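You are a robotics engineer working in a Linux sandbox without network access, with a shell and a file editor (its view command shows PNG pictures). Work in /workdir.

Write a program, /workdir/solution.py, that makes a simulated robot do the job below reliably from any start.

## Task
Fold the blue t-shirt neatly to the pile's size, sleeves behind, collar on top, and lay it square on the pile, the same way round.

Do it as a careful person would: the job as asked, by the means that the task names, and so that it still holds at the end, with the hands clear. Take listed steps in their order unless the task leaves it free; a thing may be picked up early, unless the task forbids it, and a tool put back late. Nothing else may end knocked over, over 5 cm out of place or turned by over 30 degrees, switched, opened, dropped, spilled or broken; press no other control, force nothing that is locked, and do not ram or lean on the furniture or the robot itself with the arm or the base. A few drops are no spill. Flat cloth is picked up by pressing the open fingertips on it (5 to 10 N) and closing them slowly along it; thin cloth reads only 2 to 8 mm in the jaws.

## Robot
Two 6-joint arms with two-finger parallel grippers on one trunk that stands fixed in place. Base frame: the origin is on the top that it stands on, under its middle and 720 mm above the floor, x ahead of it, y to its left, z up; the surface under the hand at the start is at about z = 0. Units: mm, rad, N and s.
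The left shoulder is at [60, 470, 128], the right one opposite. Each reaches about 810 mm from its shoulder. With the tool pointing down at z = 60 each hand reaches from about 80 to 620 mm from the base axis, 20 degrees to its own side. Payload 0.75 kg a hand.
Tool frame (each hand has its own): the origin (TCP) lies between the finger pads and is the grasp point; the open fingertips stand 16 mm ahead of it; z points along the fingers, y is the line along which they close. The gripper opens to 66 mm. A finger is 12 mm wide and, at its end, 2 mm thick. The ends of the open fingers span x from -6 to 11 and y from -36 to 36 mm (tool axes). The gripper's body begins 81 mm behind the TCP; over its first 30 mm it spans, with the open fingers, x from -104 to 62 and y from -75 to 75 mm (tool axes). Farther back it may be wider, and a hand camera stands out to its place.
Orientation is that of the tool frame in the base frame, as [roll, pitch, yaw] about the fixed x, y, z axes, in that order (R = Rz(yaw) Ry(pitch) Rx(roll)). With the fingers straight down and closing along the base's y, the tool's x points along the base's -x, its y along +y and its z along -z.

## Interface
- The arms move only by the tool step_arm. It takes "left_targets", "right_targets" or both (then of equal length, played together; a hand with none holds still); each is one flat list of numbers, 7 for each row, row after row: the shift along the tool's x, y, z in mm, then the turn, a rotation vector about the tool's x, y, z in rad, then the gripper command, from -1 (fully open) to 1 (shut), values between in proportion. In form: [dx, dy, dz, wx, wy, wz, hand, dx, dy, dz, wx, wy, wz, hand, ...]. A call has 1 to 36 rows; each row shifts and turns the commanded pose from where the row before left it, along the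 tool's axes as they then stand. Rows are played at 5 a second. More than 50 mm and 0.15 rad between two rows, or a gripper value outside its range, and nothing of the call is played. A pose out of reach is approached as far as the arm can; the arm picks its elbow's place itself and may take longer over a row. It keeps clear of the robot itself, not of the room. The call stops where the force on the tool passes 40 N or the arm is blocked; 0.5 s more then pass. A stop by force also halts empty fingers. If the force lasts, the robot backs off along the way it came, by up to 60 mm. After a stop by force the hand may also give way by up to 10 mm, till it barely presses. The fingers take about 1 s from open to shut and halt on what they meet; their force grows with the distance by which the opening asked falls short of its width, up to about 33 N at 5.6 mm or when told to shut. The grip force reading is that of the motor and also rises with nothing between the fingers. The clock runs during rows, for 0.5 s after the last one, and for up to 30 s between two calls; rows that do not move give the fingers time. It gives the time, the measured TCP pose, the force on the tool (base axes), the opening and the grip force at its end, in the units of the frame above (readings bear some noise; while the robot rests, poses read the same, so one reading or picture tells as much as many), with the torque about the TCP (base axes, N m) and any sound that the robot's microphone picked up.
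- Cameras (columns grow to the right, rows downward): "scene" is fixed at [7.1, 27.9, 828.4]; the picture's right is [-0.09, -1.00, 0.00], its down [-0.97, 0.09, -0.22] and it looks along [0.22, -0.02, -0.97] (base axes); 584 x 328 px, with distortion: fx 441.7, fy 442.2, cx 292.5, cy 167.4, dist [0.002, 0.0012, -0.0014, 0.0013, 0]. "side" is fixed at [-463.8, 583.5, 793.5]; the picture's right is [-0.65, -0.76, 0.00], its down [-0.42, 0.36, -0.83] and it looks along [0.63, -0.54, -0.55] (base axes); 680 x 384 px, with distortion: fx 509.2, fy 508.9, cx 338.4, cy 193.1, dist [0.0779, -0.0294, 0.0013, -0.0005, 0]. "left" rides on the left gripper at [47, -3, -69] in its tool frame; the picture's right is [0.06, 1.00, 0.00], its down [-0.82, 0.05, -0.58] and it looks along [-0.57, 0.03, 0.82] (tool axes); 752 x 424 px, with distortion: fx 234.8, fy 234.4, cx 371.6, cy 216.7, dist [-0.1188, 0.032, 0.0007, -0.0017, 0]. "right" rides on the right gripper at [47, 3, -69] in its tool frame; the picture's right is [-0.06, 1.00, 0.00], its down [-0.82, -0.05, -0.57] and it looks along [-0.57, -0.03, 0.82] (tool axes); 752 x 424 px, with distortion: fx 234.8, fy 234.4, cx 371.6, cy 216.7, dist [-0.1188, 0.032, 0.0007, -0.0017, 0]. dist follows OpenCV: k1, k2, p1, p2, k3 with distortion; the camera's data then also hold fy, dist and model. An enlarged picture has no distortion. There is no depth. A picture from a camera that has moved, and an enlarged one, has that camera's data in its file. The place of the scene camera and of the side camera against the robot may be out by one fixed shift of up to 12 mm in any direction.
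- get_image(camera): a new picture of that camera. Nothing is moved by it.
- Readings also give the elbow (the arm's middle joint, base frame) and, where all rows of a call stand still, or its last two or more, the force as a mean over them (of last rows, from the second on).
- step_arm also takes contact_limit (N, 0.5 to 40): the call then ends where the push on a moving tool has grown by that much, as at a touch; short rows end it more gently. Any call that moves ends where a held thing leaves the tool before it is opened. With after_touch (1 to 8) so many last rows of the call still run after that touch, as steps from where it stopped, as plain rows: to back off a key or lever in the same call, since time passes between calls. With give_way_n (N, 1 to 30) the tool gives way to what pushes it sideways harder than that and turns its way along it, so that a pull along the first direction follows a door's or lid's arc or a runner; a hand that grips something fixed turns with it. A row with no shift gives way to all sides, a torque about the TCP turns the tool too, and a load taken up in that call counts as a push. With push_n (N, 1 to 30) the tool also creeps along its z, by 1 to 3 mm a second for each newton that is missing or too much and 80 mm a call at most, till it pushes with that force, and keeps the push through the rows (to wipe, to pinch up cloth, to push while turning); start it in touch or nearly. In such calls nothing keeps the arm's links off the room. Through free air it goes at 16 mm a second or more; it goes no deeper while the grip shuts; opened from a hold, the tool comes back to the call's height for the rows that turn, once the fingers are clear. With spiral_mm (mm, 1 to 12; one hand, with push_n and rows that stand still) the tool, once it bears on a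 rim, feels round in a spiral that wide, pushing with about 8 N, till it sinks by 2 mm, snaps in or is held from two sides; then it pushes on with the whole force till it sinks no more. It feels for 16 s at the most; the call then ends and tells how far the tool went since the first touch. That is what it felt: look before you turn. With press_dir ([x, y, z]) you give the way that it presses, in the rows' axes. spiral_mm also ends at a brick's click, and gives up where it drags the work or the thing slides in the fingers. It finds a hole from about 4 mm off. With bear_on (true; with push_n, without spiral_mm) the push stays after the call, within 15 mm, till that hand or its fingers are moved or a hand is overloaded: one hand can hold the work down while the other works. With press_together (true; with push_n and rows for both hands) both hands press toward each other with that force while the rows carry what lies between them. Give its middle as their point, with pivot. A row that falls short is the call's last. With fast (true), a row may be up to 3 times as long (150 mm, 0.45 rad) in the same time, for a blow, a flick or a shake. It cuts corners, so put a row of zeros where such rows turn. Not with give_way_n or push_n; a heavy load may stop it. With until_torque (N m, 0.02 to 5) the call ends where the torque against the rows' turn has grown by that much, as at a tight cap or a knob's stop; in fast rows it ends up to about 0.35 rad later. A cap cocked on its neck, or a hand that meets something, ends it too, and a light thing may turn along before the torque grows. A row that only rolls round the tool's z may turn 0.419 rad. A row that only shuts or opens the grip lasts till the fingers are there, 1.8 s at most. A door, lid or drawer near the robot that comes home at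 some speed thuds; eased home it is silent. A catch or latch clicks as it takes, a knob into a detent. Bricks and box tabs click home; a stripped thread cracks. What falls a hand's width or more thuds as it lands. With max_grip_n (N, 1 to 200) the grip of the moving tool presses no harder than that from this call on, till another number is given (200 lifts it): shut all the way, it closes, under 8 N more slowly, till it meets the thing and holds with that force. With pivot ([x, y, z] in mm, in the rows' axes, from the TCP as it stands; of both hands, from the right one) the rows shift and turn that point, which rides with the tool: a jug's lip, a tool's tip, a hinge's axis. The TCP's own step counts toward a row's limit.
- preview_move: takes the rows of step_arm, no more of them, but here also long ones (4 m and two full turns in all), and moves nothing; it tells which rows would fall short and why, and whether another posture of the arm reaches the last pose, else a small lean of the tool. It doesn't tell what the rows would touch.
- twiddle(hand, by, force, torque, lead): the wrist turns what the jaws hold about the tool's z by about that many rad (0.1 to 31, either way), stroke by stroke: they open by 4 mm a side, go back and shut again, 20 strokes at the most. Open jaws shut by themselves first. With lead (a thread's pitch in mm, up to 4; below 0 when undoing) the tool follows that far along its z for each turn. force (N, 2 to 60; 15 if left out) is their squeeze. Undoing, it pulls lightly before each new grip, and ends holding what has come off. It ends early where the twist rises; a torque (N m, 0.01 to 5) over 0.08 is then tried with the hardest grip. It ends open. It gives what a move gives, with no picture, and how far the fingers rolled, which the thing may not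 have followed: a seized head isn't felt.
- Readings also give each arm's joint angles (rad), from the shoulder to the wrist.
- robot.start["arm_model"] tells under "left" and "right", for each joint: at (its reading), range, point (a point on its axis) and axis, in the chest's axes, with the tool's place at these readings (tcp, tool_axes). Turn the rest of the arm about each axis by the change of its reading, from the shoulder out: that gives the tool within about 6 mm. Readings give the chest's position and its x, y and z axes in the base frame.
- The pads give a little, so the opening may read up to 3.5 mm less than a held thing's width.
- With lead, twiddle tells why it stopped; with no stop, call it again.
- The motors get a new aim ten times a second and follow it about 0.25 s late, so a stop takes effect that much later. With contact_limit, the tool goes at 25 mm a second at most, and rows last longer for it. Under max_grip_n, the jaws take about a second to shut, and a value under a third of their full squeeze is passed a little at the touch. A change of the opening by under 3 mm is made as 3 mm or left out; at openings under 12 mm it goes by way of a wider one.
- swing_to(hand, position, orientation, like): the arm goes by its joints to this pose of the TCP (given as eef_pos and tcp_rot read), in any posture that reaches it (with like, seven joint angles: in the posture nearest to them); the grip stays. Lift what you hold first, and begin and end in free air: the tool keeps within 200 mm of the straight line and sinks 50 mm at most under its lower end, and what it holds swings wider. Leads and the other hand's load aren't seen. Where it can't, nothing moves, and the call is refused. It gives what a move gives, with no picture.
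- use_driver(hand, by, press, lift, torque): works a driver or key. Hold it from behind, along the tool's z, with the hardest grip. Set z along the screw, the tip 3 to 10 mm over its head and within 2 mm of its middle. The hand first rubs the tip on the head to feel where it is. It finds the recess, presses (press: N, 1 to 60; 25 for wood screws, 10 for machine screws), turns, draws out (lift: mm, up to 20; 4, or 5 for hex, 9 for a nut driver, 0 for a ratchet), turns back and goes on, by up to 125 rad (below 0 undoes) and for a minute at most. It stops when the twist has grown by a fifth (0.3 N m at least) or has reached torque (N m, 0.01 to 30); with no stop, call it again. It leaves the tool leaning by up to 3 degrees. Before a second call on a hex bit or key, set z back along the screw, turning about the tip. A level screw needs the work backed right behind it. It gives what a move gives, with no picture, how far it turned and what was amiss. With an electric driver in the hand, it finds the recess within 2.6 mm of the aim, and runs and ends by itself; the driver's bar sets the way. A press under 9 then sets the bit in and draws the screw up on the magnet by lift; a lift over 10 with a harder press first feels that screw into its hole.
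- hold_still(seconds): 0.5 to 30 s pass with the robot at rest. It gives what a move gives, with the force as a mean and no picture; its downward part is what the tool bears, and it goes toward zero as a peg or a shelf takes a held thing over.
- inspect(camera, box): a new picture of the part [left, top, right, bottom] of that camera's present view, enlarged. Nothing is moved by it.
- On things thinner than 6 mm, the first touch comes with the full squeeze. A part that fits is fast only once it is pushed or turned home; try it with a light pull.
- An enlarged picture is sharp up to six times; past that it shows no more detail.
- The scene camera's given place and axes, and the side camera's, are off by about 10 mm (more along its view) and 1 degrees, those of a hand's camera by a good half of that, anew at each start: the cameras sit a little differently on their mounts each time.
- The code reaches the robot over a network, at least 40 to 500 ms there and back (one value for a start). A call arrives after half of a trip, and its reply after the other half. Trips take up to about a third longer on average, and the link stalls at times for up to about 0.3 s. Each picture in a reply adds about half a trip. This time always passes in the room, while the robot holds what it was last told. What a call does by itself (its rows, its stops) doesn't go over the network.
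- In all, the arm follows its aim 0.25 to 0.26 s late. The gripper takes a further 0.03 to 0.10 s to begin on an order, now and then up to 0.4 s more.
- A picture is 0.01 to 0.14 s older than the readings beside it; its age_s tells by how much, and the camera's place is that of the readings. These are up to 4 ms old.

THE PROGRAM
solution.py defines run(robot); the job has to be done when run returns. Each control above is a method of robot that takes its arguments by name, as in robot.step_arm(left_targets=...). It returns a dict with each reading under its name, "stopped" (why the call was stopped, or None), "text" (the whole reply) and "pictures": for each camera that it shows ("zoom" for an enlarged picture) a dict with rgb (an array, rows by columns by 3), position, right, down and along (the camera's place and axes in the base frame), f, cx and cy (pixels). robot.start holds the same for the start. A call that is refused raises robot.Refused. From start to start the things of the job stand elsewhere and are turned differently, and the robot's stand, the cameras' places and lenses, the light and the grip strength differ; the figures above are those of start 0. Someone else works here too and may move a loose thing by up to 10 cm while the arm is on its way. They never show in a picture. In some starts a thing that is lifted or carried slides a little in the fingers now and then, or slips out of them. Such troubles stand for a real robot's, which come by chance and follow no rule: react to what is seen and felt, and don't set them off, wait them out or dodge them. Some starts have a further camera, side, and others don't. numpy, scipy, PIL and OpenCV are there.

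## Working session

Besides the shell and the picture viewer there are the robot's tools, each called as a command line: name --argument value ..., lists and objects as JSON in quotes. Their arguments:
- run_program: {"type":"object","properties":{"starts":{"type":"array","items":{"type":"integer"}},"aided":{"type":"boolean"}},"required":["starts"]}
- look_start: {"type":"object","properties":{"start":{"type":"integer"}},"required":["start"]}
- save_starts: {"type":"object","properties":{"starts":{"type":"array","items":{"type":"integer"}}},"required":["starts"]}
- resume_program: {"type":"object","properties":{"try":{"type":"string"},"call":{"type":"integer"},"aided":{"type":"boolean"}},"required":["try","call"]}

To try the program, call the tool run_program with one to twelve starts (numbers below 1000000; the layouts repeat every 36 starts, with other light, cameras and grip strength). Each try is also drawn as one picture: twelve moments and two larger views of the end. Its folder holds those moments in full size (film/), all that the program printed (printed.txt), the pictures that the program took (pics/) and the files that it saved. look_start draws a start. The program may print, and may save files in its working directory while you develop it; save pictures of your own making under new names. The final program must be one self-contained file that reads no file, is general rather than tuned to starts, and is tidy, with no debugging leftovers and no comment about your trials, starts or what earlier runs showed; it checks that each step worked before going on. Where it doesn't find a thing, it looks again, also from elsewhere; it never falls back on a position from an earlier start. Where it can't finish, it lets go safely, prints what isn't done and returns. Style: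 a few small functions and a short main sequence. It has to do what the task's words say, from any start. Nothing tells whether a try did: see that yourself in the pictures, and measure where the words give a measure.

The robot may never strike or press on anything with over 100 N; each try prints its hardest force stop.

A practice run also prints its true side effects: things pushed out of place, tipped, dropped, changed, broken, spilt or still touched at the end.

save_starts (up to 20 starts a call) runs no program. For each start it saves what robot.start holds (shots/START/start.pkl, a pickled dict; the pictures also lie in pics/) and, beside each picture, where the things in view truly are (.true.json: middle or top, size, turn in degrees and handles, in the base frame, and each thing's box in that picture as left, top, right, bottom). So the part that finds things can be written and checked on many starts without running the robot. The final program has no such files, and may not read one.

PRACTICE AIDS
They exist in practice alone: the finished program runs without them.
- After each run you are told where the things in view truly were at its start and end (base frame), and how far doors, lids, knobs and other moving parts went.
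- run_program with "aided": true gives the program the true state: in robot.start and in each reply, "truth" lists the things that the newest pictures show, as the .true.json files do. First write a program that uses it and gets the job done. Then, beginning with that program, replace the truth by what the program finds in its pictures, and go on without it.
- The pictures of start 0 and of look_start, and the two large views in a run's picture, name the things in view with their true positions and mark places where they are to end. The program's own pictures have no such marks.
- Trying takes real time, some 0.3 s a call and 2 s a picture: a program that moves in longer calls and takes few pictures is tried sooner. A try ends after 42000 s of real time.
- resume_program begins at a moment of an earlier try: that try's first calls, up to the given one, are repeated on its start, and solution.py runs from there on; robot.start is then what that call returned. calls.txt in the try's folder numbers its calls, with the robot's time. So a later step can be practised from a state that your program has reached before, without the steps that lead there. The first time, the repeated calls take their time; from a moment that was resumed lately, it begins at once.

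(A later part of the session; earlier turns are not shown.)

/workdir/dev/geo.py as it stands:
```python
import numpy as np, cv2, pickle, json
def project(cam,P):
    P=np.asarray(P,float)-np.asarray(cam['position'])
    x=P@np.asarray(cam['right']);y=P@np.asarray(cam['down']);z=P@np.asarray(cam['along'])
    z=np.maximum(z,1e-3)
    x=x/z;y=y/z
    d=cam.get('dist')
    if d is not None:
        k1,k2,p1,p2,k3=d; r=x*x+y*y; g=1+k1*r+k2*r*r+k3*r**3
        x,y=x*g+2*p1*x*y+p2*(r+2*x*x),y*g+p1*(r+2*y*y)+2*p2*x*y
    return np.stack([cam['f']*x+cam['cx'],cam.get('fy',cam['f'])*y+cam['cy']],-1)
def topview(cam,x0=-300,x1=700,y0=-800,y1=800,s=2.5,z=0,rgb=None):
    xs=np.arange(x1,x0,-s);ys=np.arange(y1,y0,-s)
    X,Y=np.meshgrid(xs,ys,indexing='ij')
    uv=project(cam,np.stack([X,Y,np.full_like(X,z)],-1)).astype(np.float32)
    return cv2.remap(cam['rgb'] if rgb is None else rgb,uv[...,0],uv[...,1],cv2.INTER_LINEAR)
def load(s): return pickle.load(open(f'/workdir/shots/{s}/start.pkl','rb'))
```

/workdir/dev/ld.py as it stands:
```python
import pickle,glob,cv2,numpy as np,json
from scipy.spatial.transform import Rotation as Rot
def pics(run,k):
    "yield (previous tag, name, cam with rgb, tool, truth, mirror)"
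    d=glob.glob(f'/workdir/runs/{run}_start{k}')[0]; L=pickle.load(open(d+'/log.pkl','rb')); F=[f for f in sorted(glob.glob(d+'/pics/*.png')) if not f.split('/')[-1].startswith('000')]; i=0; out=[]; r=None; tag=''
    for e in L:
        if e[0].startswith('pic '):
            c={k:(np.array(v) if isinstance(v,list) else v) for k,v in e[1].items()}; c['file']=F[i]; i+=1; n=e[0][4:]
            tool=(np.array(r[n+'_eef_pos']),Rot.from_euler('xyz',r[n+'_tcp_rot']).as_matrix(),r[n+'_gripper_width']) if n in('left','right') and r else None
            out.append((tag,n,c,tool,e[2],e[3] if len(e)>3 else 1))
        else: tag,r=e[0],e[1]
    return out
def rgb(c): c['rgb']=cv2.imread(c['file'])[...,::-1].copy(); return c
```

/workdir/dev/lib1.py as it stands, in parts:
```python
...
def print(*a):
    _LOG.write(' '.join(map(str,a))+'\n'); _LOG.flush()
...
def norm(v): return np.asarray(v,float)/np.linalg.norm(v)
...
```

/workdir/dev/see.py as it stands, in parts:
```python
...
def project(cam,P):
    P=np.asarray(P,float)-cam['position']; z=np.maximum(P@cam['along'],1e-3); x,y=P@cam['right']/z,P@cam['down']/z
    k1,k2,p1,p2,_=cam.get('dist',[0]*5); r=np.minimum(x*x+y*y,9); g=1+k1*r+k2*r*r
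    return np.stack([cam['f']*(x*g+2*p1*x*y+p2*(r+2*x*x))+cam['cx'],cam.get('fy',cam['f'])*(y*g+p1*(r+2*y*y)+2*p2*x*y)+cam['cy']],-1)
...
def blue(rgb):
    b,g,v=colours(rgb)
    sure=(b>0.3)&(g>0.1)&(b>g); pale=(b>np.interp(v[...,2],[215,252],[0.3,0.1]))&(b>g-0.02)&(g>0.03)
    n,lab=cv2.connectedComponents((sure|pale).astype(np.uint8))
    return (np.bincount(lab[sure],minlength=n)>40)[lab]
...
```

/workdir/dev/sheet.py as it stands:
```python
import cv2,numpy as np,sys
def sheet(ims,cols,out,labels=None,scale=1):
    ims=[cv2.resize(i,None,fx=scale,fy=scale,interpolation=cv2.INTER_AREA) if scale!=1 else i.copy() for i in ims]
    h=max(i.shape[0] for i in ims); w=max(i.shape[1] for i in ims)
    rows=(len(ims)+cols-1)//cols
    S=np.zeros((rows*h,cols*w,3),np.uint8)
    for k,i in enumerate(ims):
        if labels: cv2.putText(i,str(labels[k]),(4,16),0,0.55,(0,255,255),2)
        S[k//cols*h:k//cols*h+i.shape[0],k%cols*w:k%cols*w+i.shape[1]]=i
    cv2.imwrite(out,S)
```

```bash
cd /workdir/dev
i=0; for k in 0 2 3 8 7 17 4 9 20 26 10 31; do echo "$k over $((30+25*(i%2))) path $((i%3))" $(grep -h "flap off" ../runs/012_start$k/log.txt | sed 's/np.float64//g' | sed -E 's/([0-9])\.[0-9]+/\1/g') $(grep -h "  strip \[" ../runs/012_start$k/log.txt | sed 's/\.0//g'); i=$((i+1)); done; python3 - <<'E'
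import cv2,numpy as np
from ld import *
from geo import topview
from sheet import sheet
ims=[];lab=[]
for k in [0,2,3,7,17,4,26,10]:
    P=pics('012',k)
    for tag,n,c,tool,tr,m in P:
        if tag=='flap' and n in('scene','left','right'): ims.append(cv2.resize(cv2.imread(c['file']),(620,350))); lab.append(f'{k} {n}')
sheet(ims[:18],3,'/workdir/view/a.png',lab,0.9)
E
```

```text
0 over 30 path 0 flap off {'N': (-19), 'F': (-31)} v -15 -18 strip [[-22, 409], [38, 418], [3, 75], [58, 75], [22, -8]]
2 over 55 path 1 flap off {'N': (-14), 'F': (-16)} v 6 2 strip [[-36, 429], [56, 418], [-42, 79], [56, 104], [-17, 4]]
3 over 30 path 2 flap off {'N': (-3), 'F': (-29)} v -12 -16 strip [[-9, 405], [59, 423], [-19, 71], [79, 76], [18, -7]]
8 over 55 path 0 flap off {'N': (-31), 'F': (-129)} v -37 -40 strip [[-22, 388], [49, 427], [-32, 135], [-28, 55], [96, 17]]
7 over 30 path 1 flap off {'N': (-6), 'F': (-15)} v 2 21 strip [[-32, 422], [77, 414], [-23, 85], [54, 120], [-10, 4]]
17 over 55 path 2 flap off {'N': (-14), 'F': (-25)} v 2 0 strip [[-34, 420], [42, 428], [-44, 78], [56, 99], [9, 7]]
4 over 30 path 0 flap off {'N': (-23), 'F': (-34)} v -17 -12 strip [[25, 410], [-24, 403], [56, 83], [-22, 94], [21, -6]]
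9 over 55 path 1
20 over 30 path 2
26 over 55 path 0 flap off {'N': (-50), 'F': (-39)} v -22 -9 strip [[23, 413], [-28, 403], [60, 97], [-36, 93], [21, -9]]
10 over 30 path 1 flap off {'N': (-44), 'F': (-9)} v 4 5 strip [[57, 434], [-29, 436], [64, 110], [-19, 102], [3, 23]]
31 over 55 path 2 flap off {'N': (-18), 'F': (-93)} v -46 -56 strip [[39, 432], [-21, 376], [3, 40], [-50, 99], [85, -5]]
```

View /workdir/view/a.png

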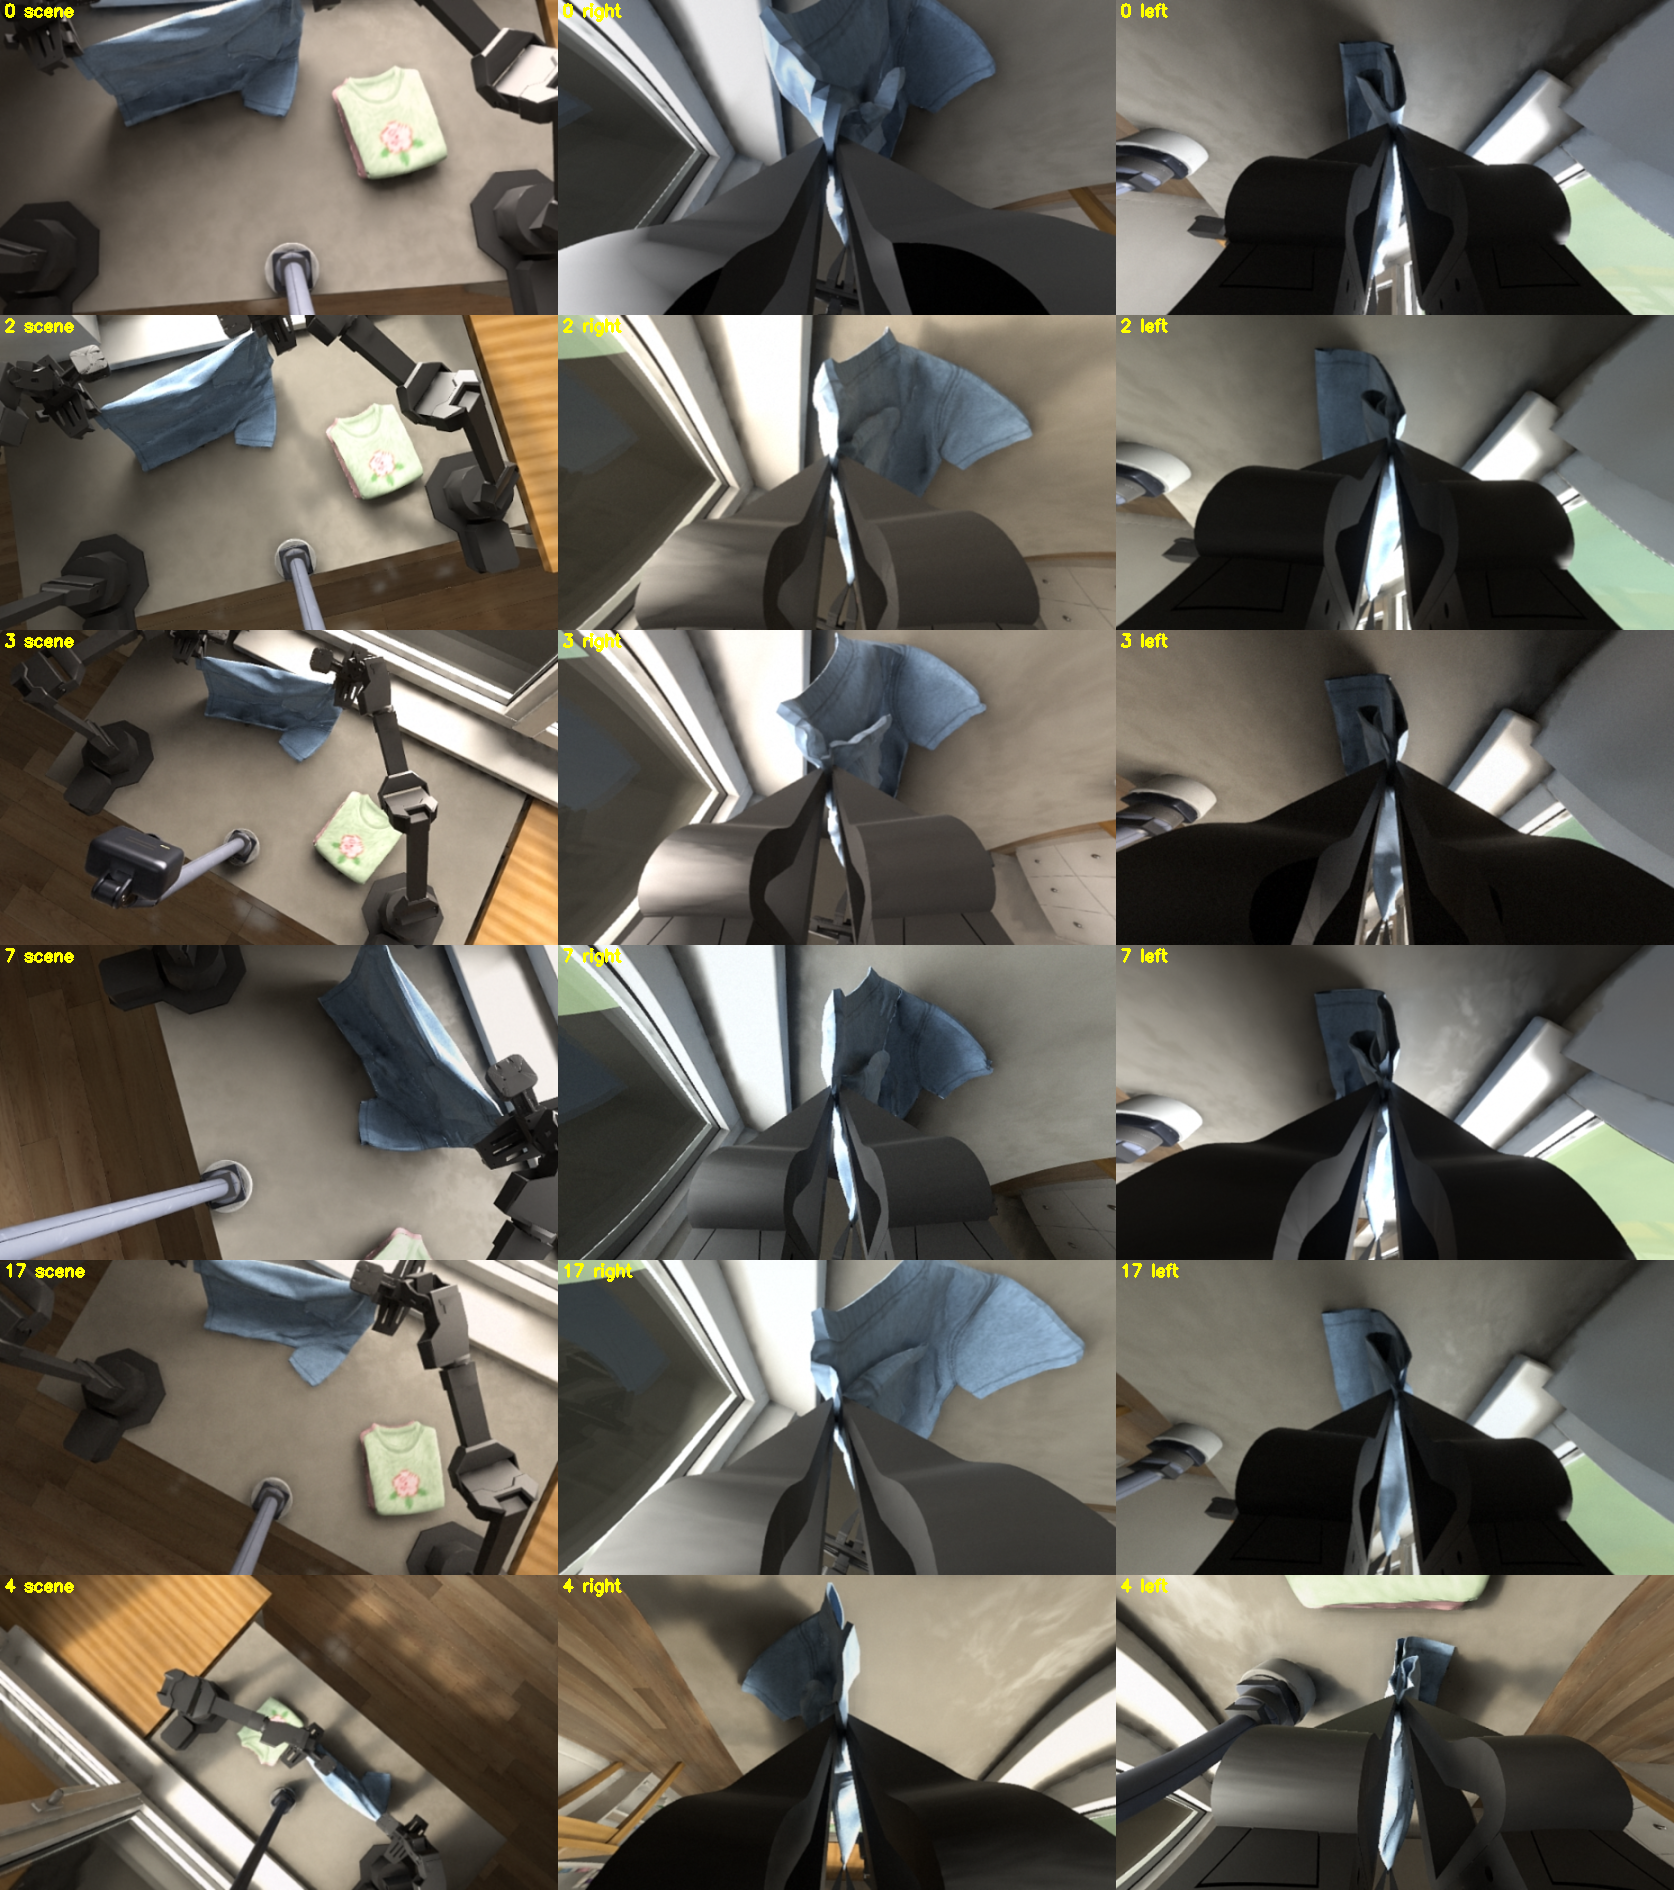

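```bash
cd /workdir/dev; cat > t4.py <<'E'
import cv2,numpy as np,pickle,json,glob
from ld import *
from geo import topview,load
from sheet import sheet
exec(open('see.py').read())
ims=[];lab=[]
def mark(im,c,P,col): 
    for p in P: cv2.circle(im,tuple(int(x) for x in project(c,p)),4,col,-1)
for k in [0,3,4,26]:
    s=load(k); t=[t for t in json.load(open(f'/workdir/shots/{k}/pics/000_scene.true.json'))['things'] if 'blue' in t['name']][0]
    A,B=np.array(t['own_corners'][2:]); ex=(B-A)*(1,1,0); ex/=np.linalg.norm(ex); ey=np.array([-ex[1],ex[0],0]); G=[A+ex*8-ey*14,B+ex*6-ey*10]
    c=s['pictures']['scene']; cx,cy=t['centre'][:2]; a=topview(c,cx-170,cx+170,cy-200,cy+200,0.8,z=10)[...,::-1].copy()
    for p,col in zip([A,B,*G],[(0,0,255)]*2+[(0,255,0)]*2): cv2.circle(a,(int((cy+200-p[1])/0.8),int((cx+170-p[0])/0.8)),4,col,-1)
    ims.append(cv2.resize(a,(500,424))); lab.append(str(k))
    for tag,n,c,tool,tr,m in pics('012',k)[:2]:
        im=cv2.imread(c['file']); mark(im,c,[A,B],(0,0,255)); mark(im,c,G,(0,255,0)); ims.append(im); lab.append(tag+n)
rows=[np.hstack(ims[i:i+3]) for i in range(0,12,3)]
cv2.imwrite('/workdir/view/a.png',np.vstack(rows))
E
python3 t4.py
```

```text
(no output)
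```

View /workdir/view/a.png

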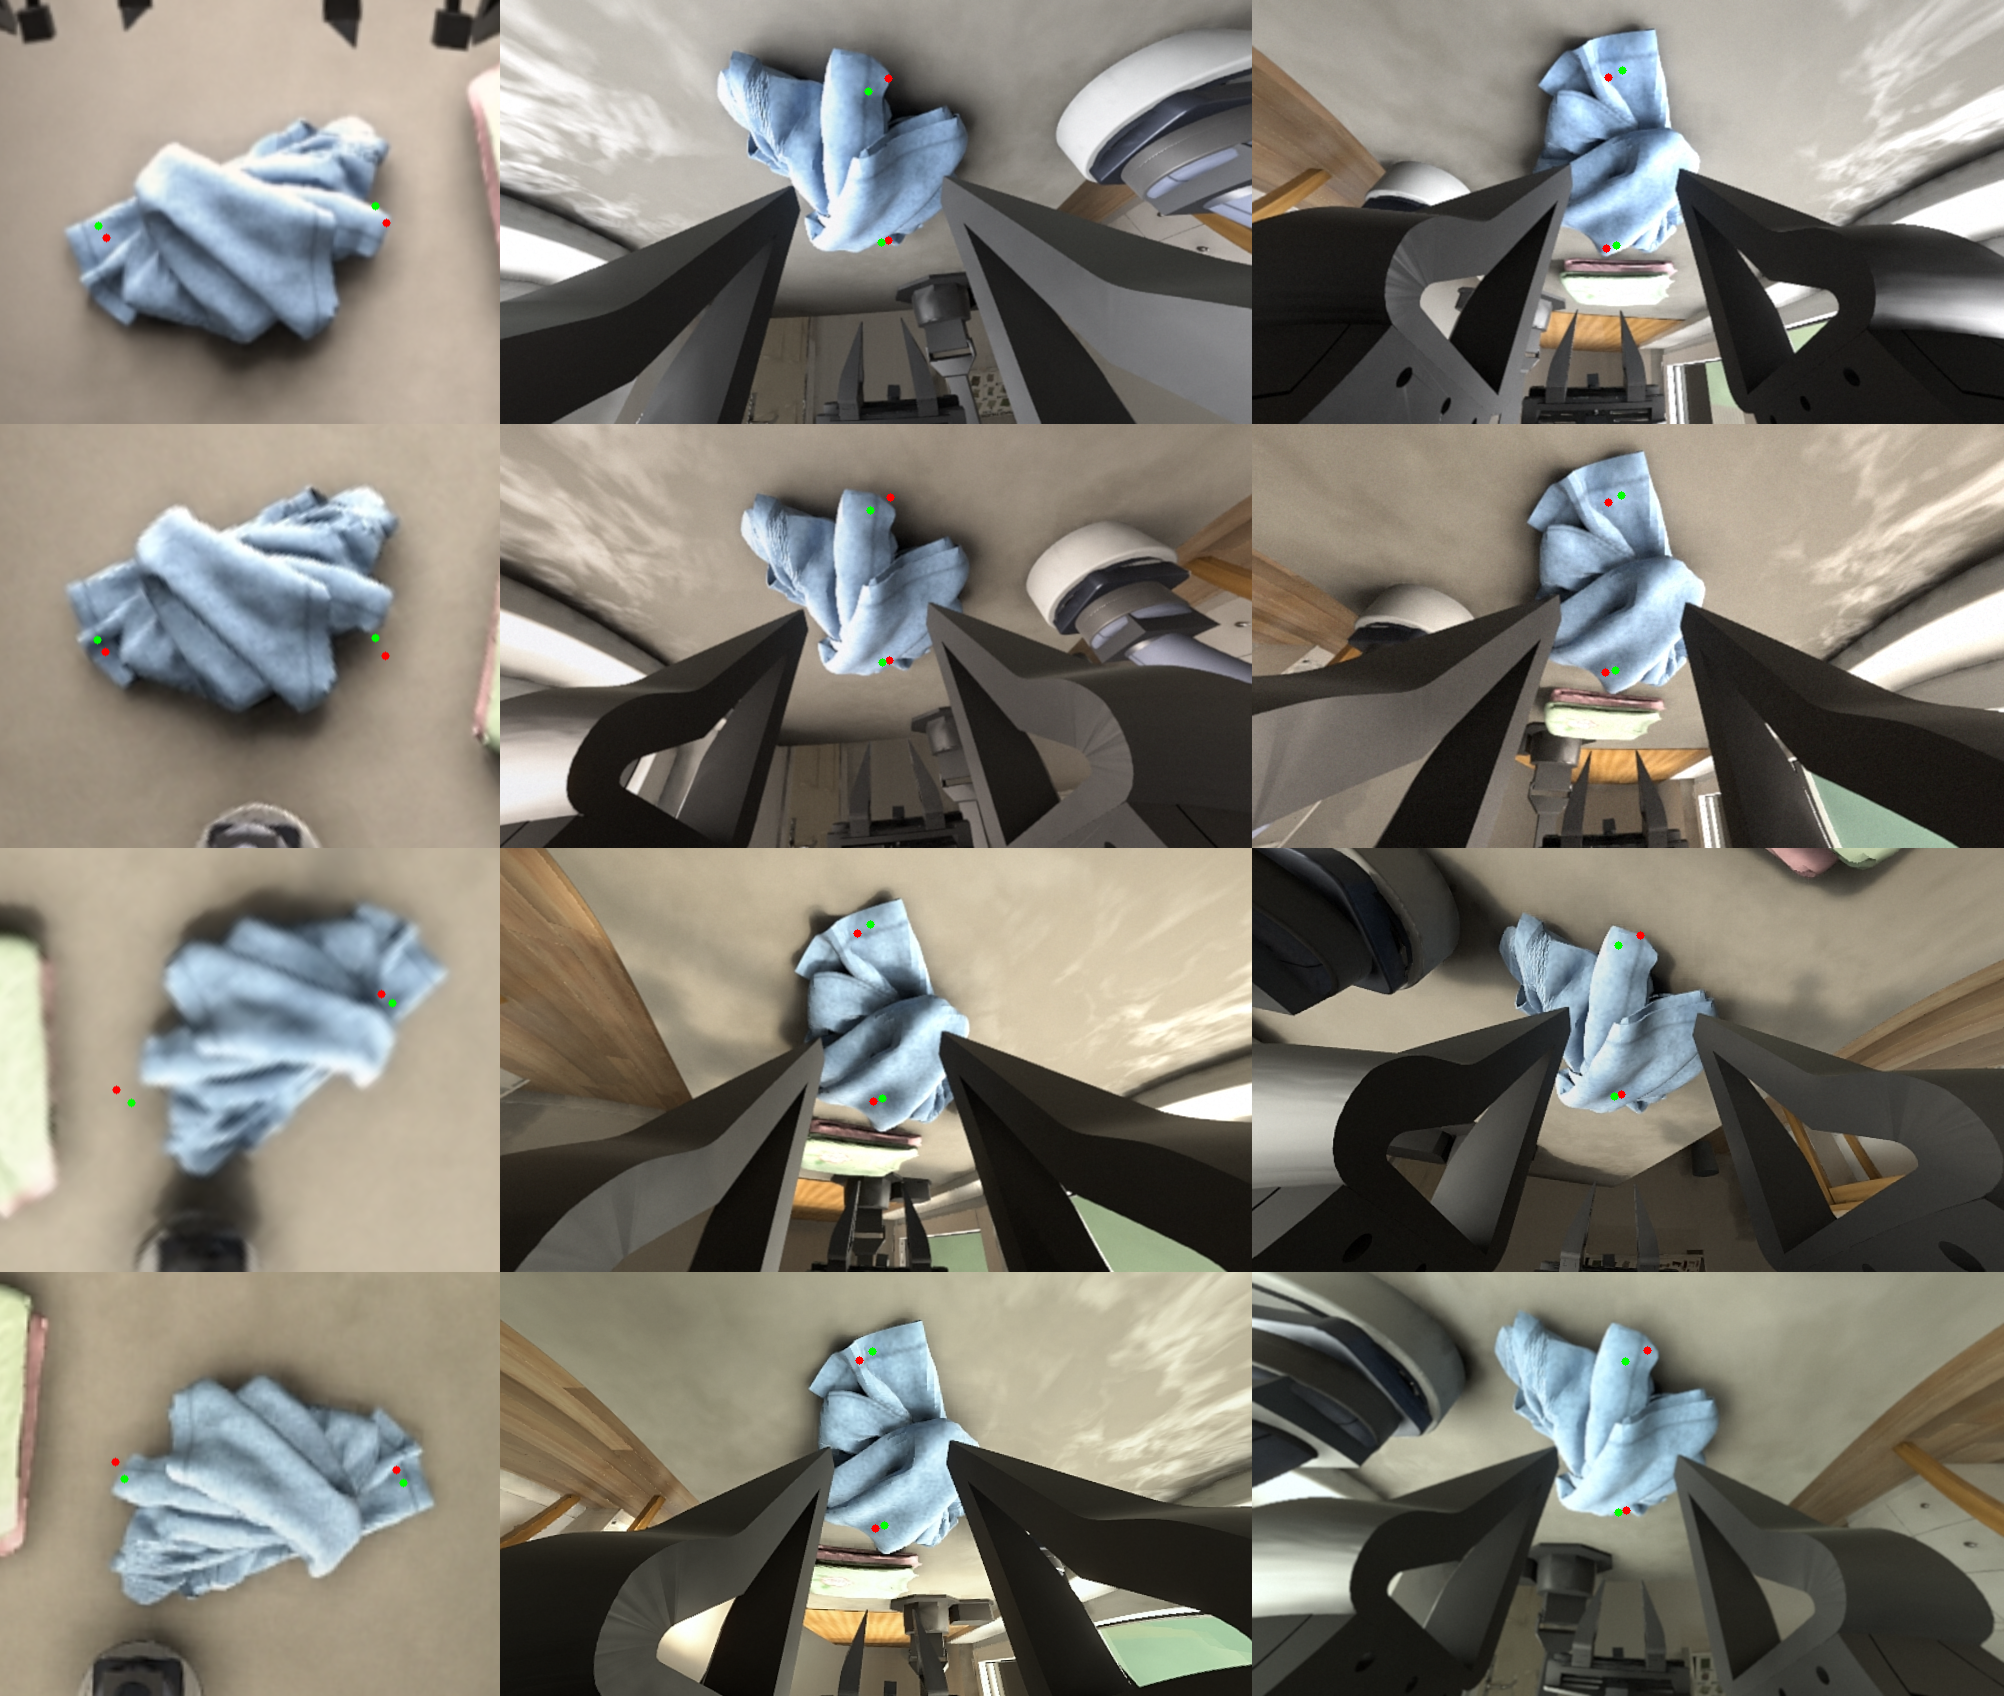

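```bash
cd /workdir/dev; cat > t5.py <<'E'
import cv2,numpy as np,pickle,json,glob,sys
from ld import *
from sheet import sheet
exec(open('see.py').read())
def frame(c,O,ev,z=8,box=(-140,140,-40,460),s=0.9):
    eu=np.array([-ev[1],ev[0]]); U,V=np.meshgrid(np.arange(box[0],box[1],s),np.arange(box[2],box[3],s))
    P=O+U[...,None]*eu+V[...,None]*ev; uv=project(c,np.dstack([P,np.full_like(U,z)])).astype(np.float32)
    return cv2.remap(c['rgb'],uv,None,cv2.INTER_LINEAR),cv2.remap(blue(c['rgb']).astype(np.float32),uv,None,cv2.INTER_LINEAR)>0.5
if __name__=='__main__':
  ims=[];lab=[]
  for k in [0,2,3,7,17,4,26,10]:
    L=pickle.load(open(f'/workdir/runs/012_start{k}/log.pkl','rb')); r=[e for e in L if e[0]=='panel'][0][1]
    A,B=np.array(r['right_eef_pos'][:2]),np.array(r['left_eef_pos'][:2]); ev=(B-A)/np.linalg.norm(B-A); sg=1 if k in(0,2,3,7,17) else -1
    O=A-ev*37-sg*97*np.array([-ev[1],ev[0]])
    c=rgb([p for p in pics('012',k) if p[0]=='park' and p[1]=='scene'][0][2]); a,m=frame(c,O,ev); a=a[:,::sg,::-1].copy(); m=m[:,::sg]
    print(k,[(v,int(np.flatnonzero(m[int((v+40)/0.9)])[0]*0.9-140),int(np.flatnonzero(m[int((v+40)/0.9)])[-1]*0.9-140),int(np.ptp(np.flatnonzero(m[int((v+40)/0.9)]))*0.9)) for v in(50,110,170,230,310,390)])
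    for u in(-97,0,97): cv2.line(a,(int((u+140)/0.9),0),(int((u+140)/0.9),600),(0,0,255),1)
    for v in(0,229,422): cv2.line(a,(0,int((v+40)/0.9)),(400,int((v+40)/0.9)),(0,0,255),1)
    ims.append(a); lab.append(str(k))
  sheet(ims,4,'/workdir/view/a.png',lab)
E
python3 t5.py
```

```text
0 [(50, -49, 125, 174), (110, -50, 124, 175), (170, -52, 120, 172), (230, -55, 118, 173), (310, -62, 115, 178), (390, -65, 114, 180)]
2 [(50, -95, 84, 180), (110, -100, 84, 184), (170, -103, 80, 183), (230, -104, 85, 190), (310, -104, 88, 193), (390, -103, 91, 194)]
3 [(50, -95, 70, 165), (110, -98, 53, 152), (170, -102, 53, 155), (230, -108, 57, 165), (310, -109, 60, 170), (390, -109, 71, 180)]
7 [(50, -97, 76, 174), (110, -102, 74, 176), (170, -104, 71, 176), (230, -113, 76, 189), (310, -114, 85, 199), (390, -109, 82, 191)]
17 [(50, -82, 91, 173), (110, -91, 83, 174), (170, -95, 69, 164), (230, -101, 63, 164), (310, -101, 69, 171), (390, -98, 85, 184)]
4 [(50, -41, 123, 165), (110, -47, 107, 154), (170, -50, 103, 153), (230, -50, 111, 162), (310, -50, 115, 165), (390, -32, 117, 150)]
26 [(50, -72, 97, 170), (110, -77, 89, 166), (170, -77, 83, 160), (230, -77, 77, 155), (310, -78, 81, 160), (390, -79, 87, 167)]
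10 [(50, -94, 89, 183), (110, -95, 85, 181), (170, -95, 79, 174), (230, -91, 69, 161), (310, -97, 68, 166), (390, -94, 76, 171)]
```

View /workdir/view/a.png

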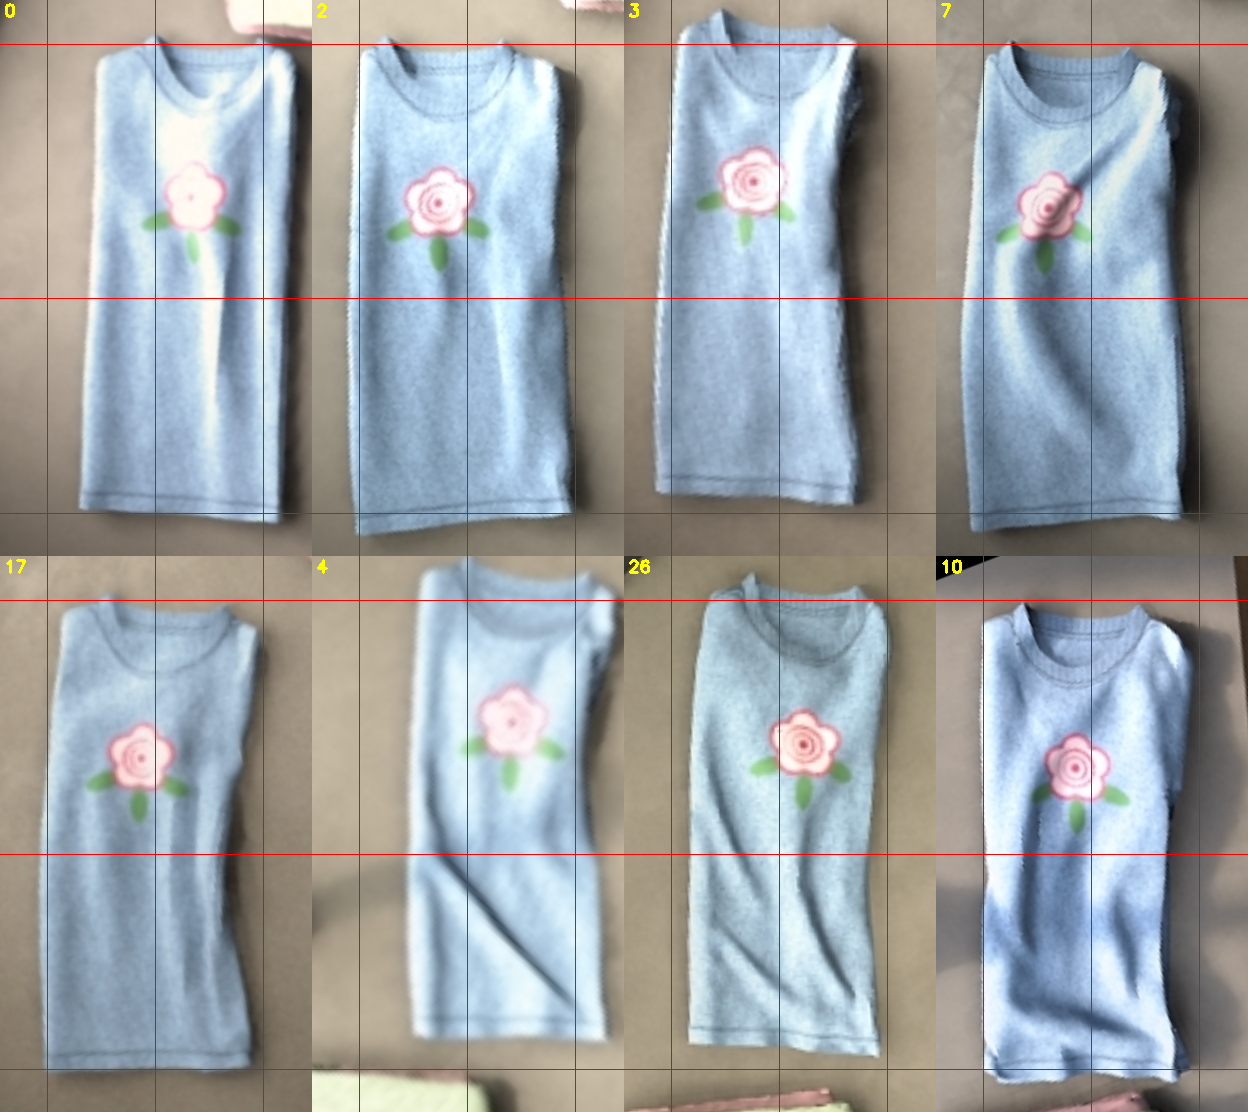

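```bash
cd /workdir/dev; python3 - <<'E'
import pickle,numpy as np,cv2
from ld import *
from geo import topview
from sheet import sheet
np.set_printoptions(suppress=True,precision=0)
ims=[];lab=[]
for k in [0,2,3,8,7,17,4,26,10,31]:
    L=pickle.load(open(f'/workdir/runs/012_start{k}/log.pkl','rb')); t=None; prev=None
    for e in L:
        if e[0].startswith('pic'):
            if e[2]: t=([x for x in e[2] if 'blue' in x['name']] or [t])[0]
            continue
        if e[0]=='lift2':
            H=np.array(t['own_corners'][:2])[:,:2]; H=H[np.argsort(H[:,1])]; u=(H[1]-H[0]); n=np.linalg.norm(u); u/=n; p=np.array(prev['left_eef_pos'][:2])-H[0]
            print(k,'hem len %.0f grasp u %.0f v %.0f'%(n,157-p@u,abs(u[0]*p[1]-u[1]*p[0])),end=' | ')
        if e[0]=='lift3':
            p=np.array(prev['right_eef_pos'][:2])-t['neck'][:2]; print('shoulder from neck',p,'%.0f'%np.linalg.norm(p),'neck',t['neck'])
        prev=e[1]
    P=pics('012',k); i=[j for j,p in enumerate(P) if p[0]=='aside'][0]
    ims.append(cv2.resize(topview(rgb(P[i][2]),0,560,-330,430,1.5)[...,::-1],(500,330))); lab.append(f'{k}')
    ims.append(cv2.resize(cv2.imread(P[i+1][2]['file']),(500,330))); lab.append('')
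sheet(ims,4,'/workdir/view/a.png',lab)
E
```

```text
0 hem len 301 grasp u 91 v 16 | shoulder from neck [-65.  55.] 85 neck [276.0, -7.0, 3.0]
2 hem len 300 grasp u 92 v 13 | shoulder from neck [-90.  58.] 107 neck [283.0, -11.0, 2.0]
3 hem len 297 grasp u 106 v 13 | shoulder from neck [-71.  51.] 87 neck [285.0, -9.0, 4.0]
8 hem len 318 grasp u 96 v 24 | shoulder from neck [10. 22.] 25 neck [276.0, 7.0, 2.0]
7 hem len 295 grasp u 109 v 16 | shoulder from neck [-85.  68.] 109 neck [281.0, -12.0, 2.0]
17 hem len 304 grasp u 101 v 12 | shoulder from neck [-74.  50.] 90 neck [276.0, -2.0, 2.0]
4 hem len 265 grasp u 114 v 11 | shoulder from neck [74. 50.] 89 neck [269.0, -226.0, 2.0]
26 hem len 257 grasp u 101 v 0 | shoulder from neck [58. 61.] 84 neck [271.0, -215.0, 21.0]
10 hem len 273 grasp u 116 v 9 | shoulder from neck [84. 45.] 96 neck [274.0, -210.0, 2.0]
31 hem len 295 grasp u 113 v 16 | shoulder from neck [18. 40.] 44 neck [278.0, -207.0, 5.0]
```

View /workdir/view/a.png

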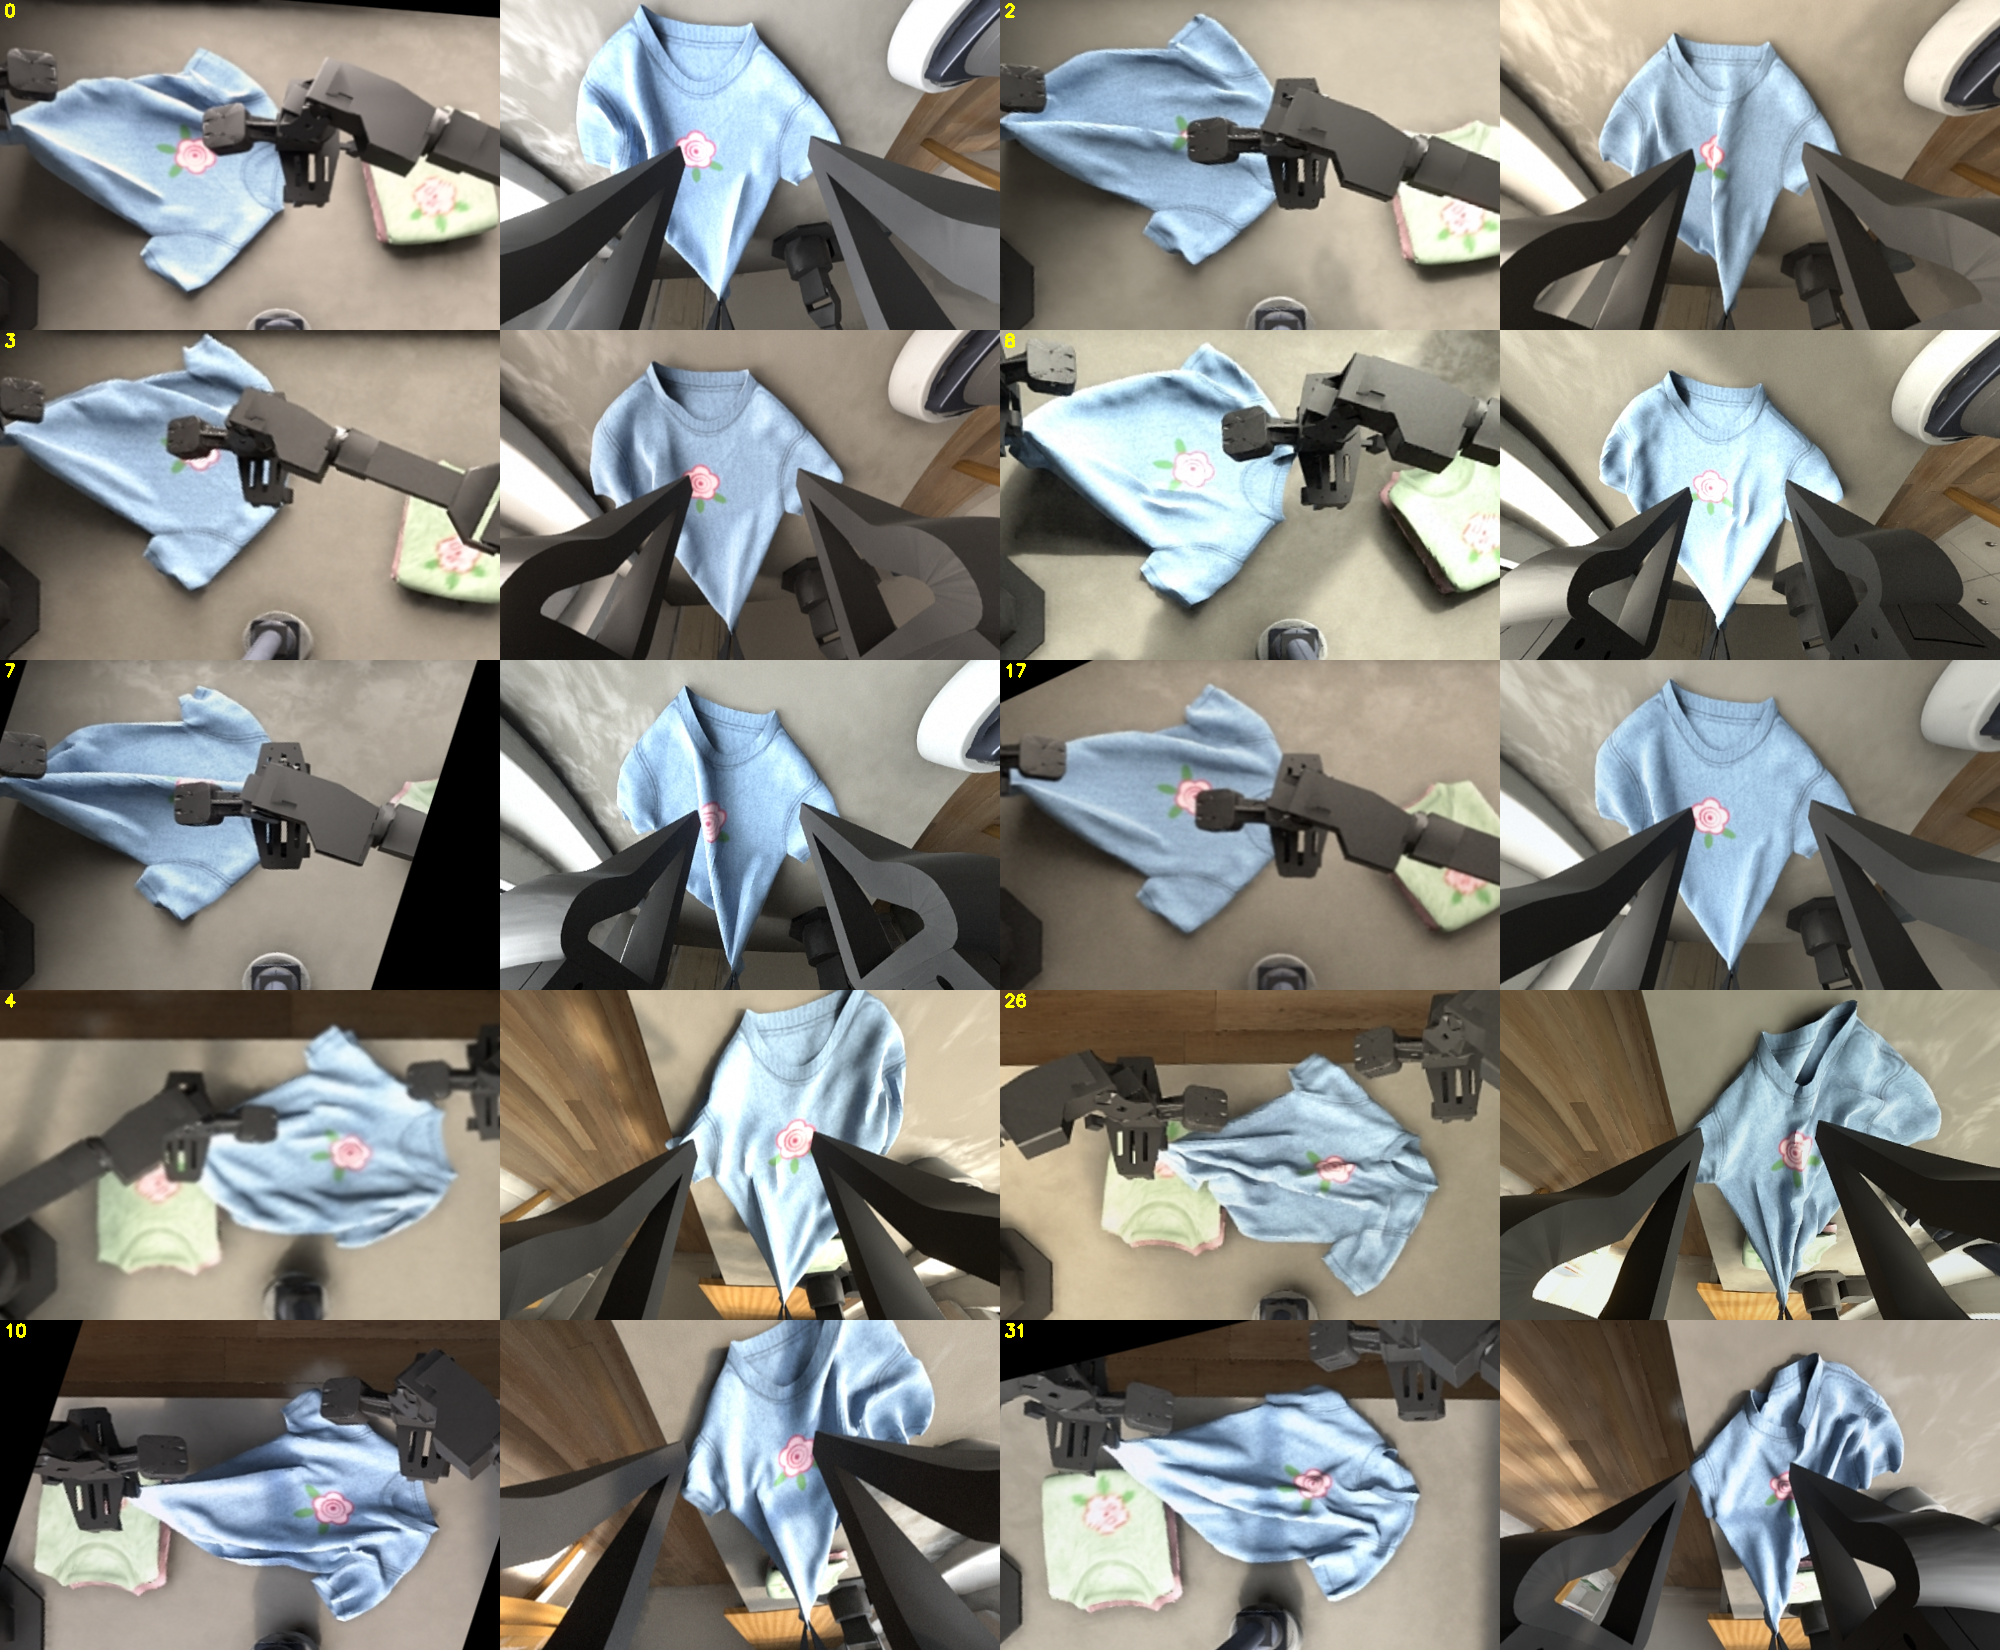

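```bash
cd /workdir/runs; grep -l "push_n" */solution.py | tr '\n' ' '; grep -h "push_n" 00[345]_start0/solution.py | cut -c1-220; grep -h TEXT */log.txt | sed -E 's/-?[0-9.]+/#/g' | sort | uniq -c | sort -rn | head -12 | cut -c1-330; grep -h -i -m3 -A3 "push" 00[34]_start0/*.txt | cut -c1-300 | head -20; cd ../dev; python3 - <<'E'
import pickle,glob,numpy as np
rows=[]
for f in sorted(glob.glob('/workdir/runs/012*/log.pkl')):
    L=[e for e in pickle.load(open(f,'rb')) if not e[0].startswith('pic')]
    for i,e in enumerate(L):
        if e[0]=='close':
            for h in('left','right'):
                a,b=L[i-1][1],e[1]
                if a[h+'_gripper_width']>20 and b[h+'_gripper_width']<15: rows.append((f.split('start')[1][:2],i,h[0],a[h+'_eef_pos'][2],b[h+'_eef_pos'][2],a[h+'_force'][2],b[h+'_gripper_width'],b[h+'_grip_force']))
for r in rows:
    if r[1]>6 and r[1]<32: print(*r,end=' | ')
E
```

```text
003_start0/solution.py     r=move('close',n=8,left=(cmd['left'][0],down(0),1),opts=dict(push_n=7))
     67     TEXT stops so far: #, the hardest at # N
     15     TEXT hardest press of base, trunk or arm so far: # N stops so far: #, the hardest at # N
      8     TEXT stops so far: #, the hardest at # N stopped in row # (left hand): the force on the tool passed its limit at # N (the readings are from after the stop); the commanded pose is now the measured one
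      5     TEXT hardest press of base, trunk or arm so far: # N stops so far: #
      4     TEXT stopped in row # (left hand): the held thing left the tool; the commanded pose is now the measured one
      3     TEXT stopped in row # (right hand): the held thing left the tool; the commanded pose is now the measured one
      3     TEXT stopped in row # (right hand): the force on the tool passed its limit at # N (the readings are from after the stop) (hand on the other arm); the commanded pose is now the measured one
      1     TEXT stops so far: #, the hardest at # N stopped in row # (right hand): the force on the tool passed its limit at # N (the readings are from after the stop); the commanded pose is now the measured one
      1     TEXT stopped in row # (left hand): the force on the tool passed its limit at # N (the readings are from after the stop); the commanded pose is now the measured one
      1     TEXT hardest press of base, trunk or arm so far: # N stops so far: #, the hardest at # N stopped in row # (left hand): the force on the tool passed its limit at # N (the readings are from after the stop); the commanded pose is now the measured one
      1     TEXT hardest press of base, trunk or arm so far: # N stops so far: # stopped in row # (left hand): the arm was blocked (hand on something outside); the commanded pose is now the measured one
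0/ 14 l 22.0 21.0 10.6 3.4 33.4 | 0/ 24 r 20.9 17.5 5.2 0.2 0.1 | 0/ 27 r 19.0 16.1 4.7 0.0 25.5 | 0/ 30 r 17.0 16.0 5.6 2.8 33.2 | 10 14 l 18.8 17.6 2.7 3.1 30.9 | 10 24 r 19.7 19.7 8.2 1.9 31.4 | 17 14 l 21.7 21.5 9.4 3.3 33.1 | 17 24 r 21.1 21.5 9.0 3.3 24.4 | 2/ 14 l 19.9 19.5 7.1 3.1 32.7 | 2/ 24 r 20.7 18.8 4.1 3.1 30.6 | 20 14 l 25.5 25.1 17.5 7.6 13.0 | 20 24 r 21.0 19.7 4.6 0.0 19.4 | 20 27 r 18.3 16.7 3.7 0.0 15.8 | 20 30 r 16.8 15.7 10.9 0.0 21.1 | 26 14 l 20.0 19.4 2.9 4.2 7.0 | 26 24 r 21.8 21.4 10.8 6.7 5.0 | 3/ 14 l 21.9 21.8 10.1 3.2 33.5 | 3/ 24 r 17.8 17.7 6.1 2.9 33.5 | 31 14 l 23.7 23.1 6.1 3.1 33.5 | 31 24 r 20.7 20.5 8.7 3.6 32.8 | 4/ 14 l 15.1 14.2 4.8 4.1 9.4 | 4/ 24 r 21.1 20.5 10.6 5.4 4.0 | 7/ 14 l 22.1 21.9 10.4 3.4 33.0 | 7/ 24 r 25.4 24.2 12.9 2.9 29.8 | 8/ 14 l 20.6 20.1 8.3 3.4 33.3 | 8/ 24 r 21.5 20.2 5.6 1.9 32.5 | 9/ 14 r 22.0 21.9 9.0 2.9 32.8 | 9/ 24 l 28.0 22.8 6.0 0.0 5.8 | 9/ 27 l 28.4 22.7 7.7 0.0 2.0 | 9/ 30 l 29.2 22.7 13.1 0.0 16.1 | 
```

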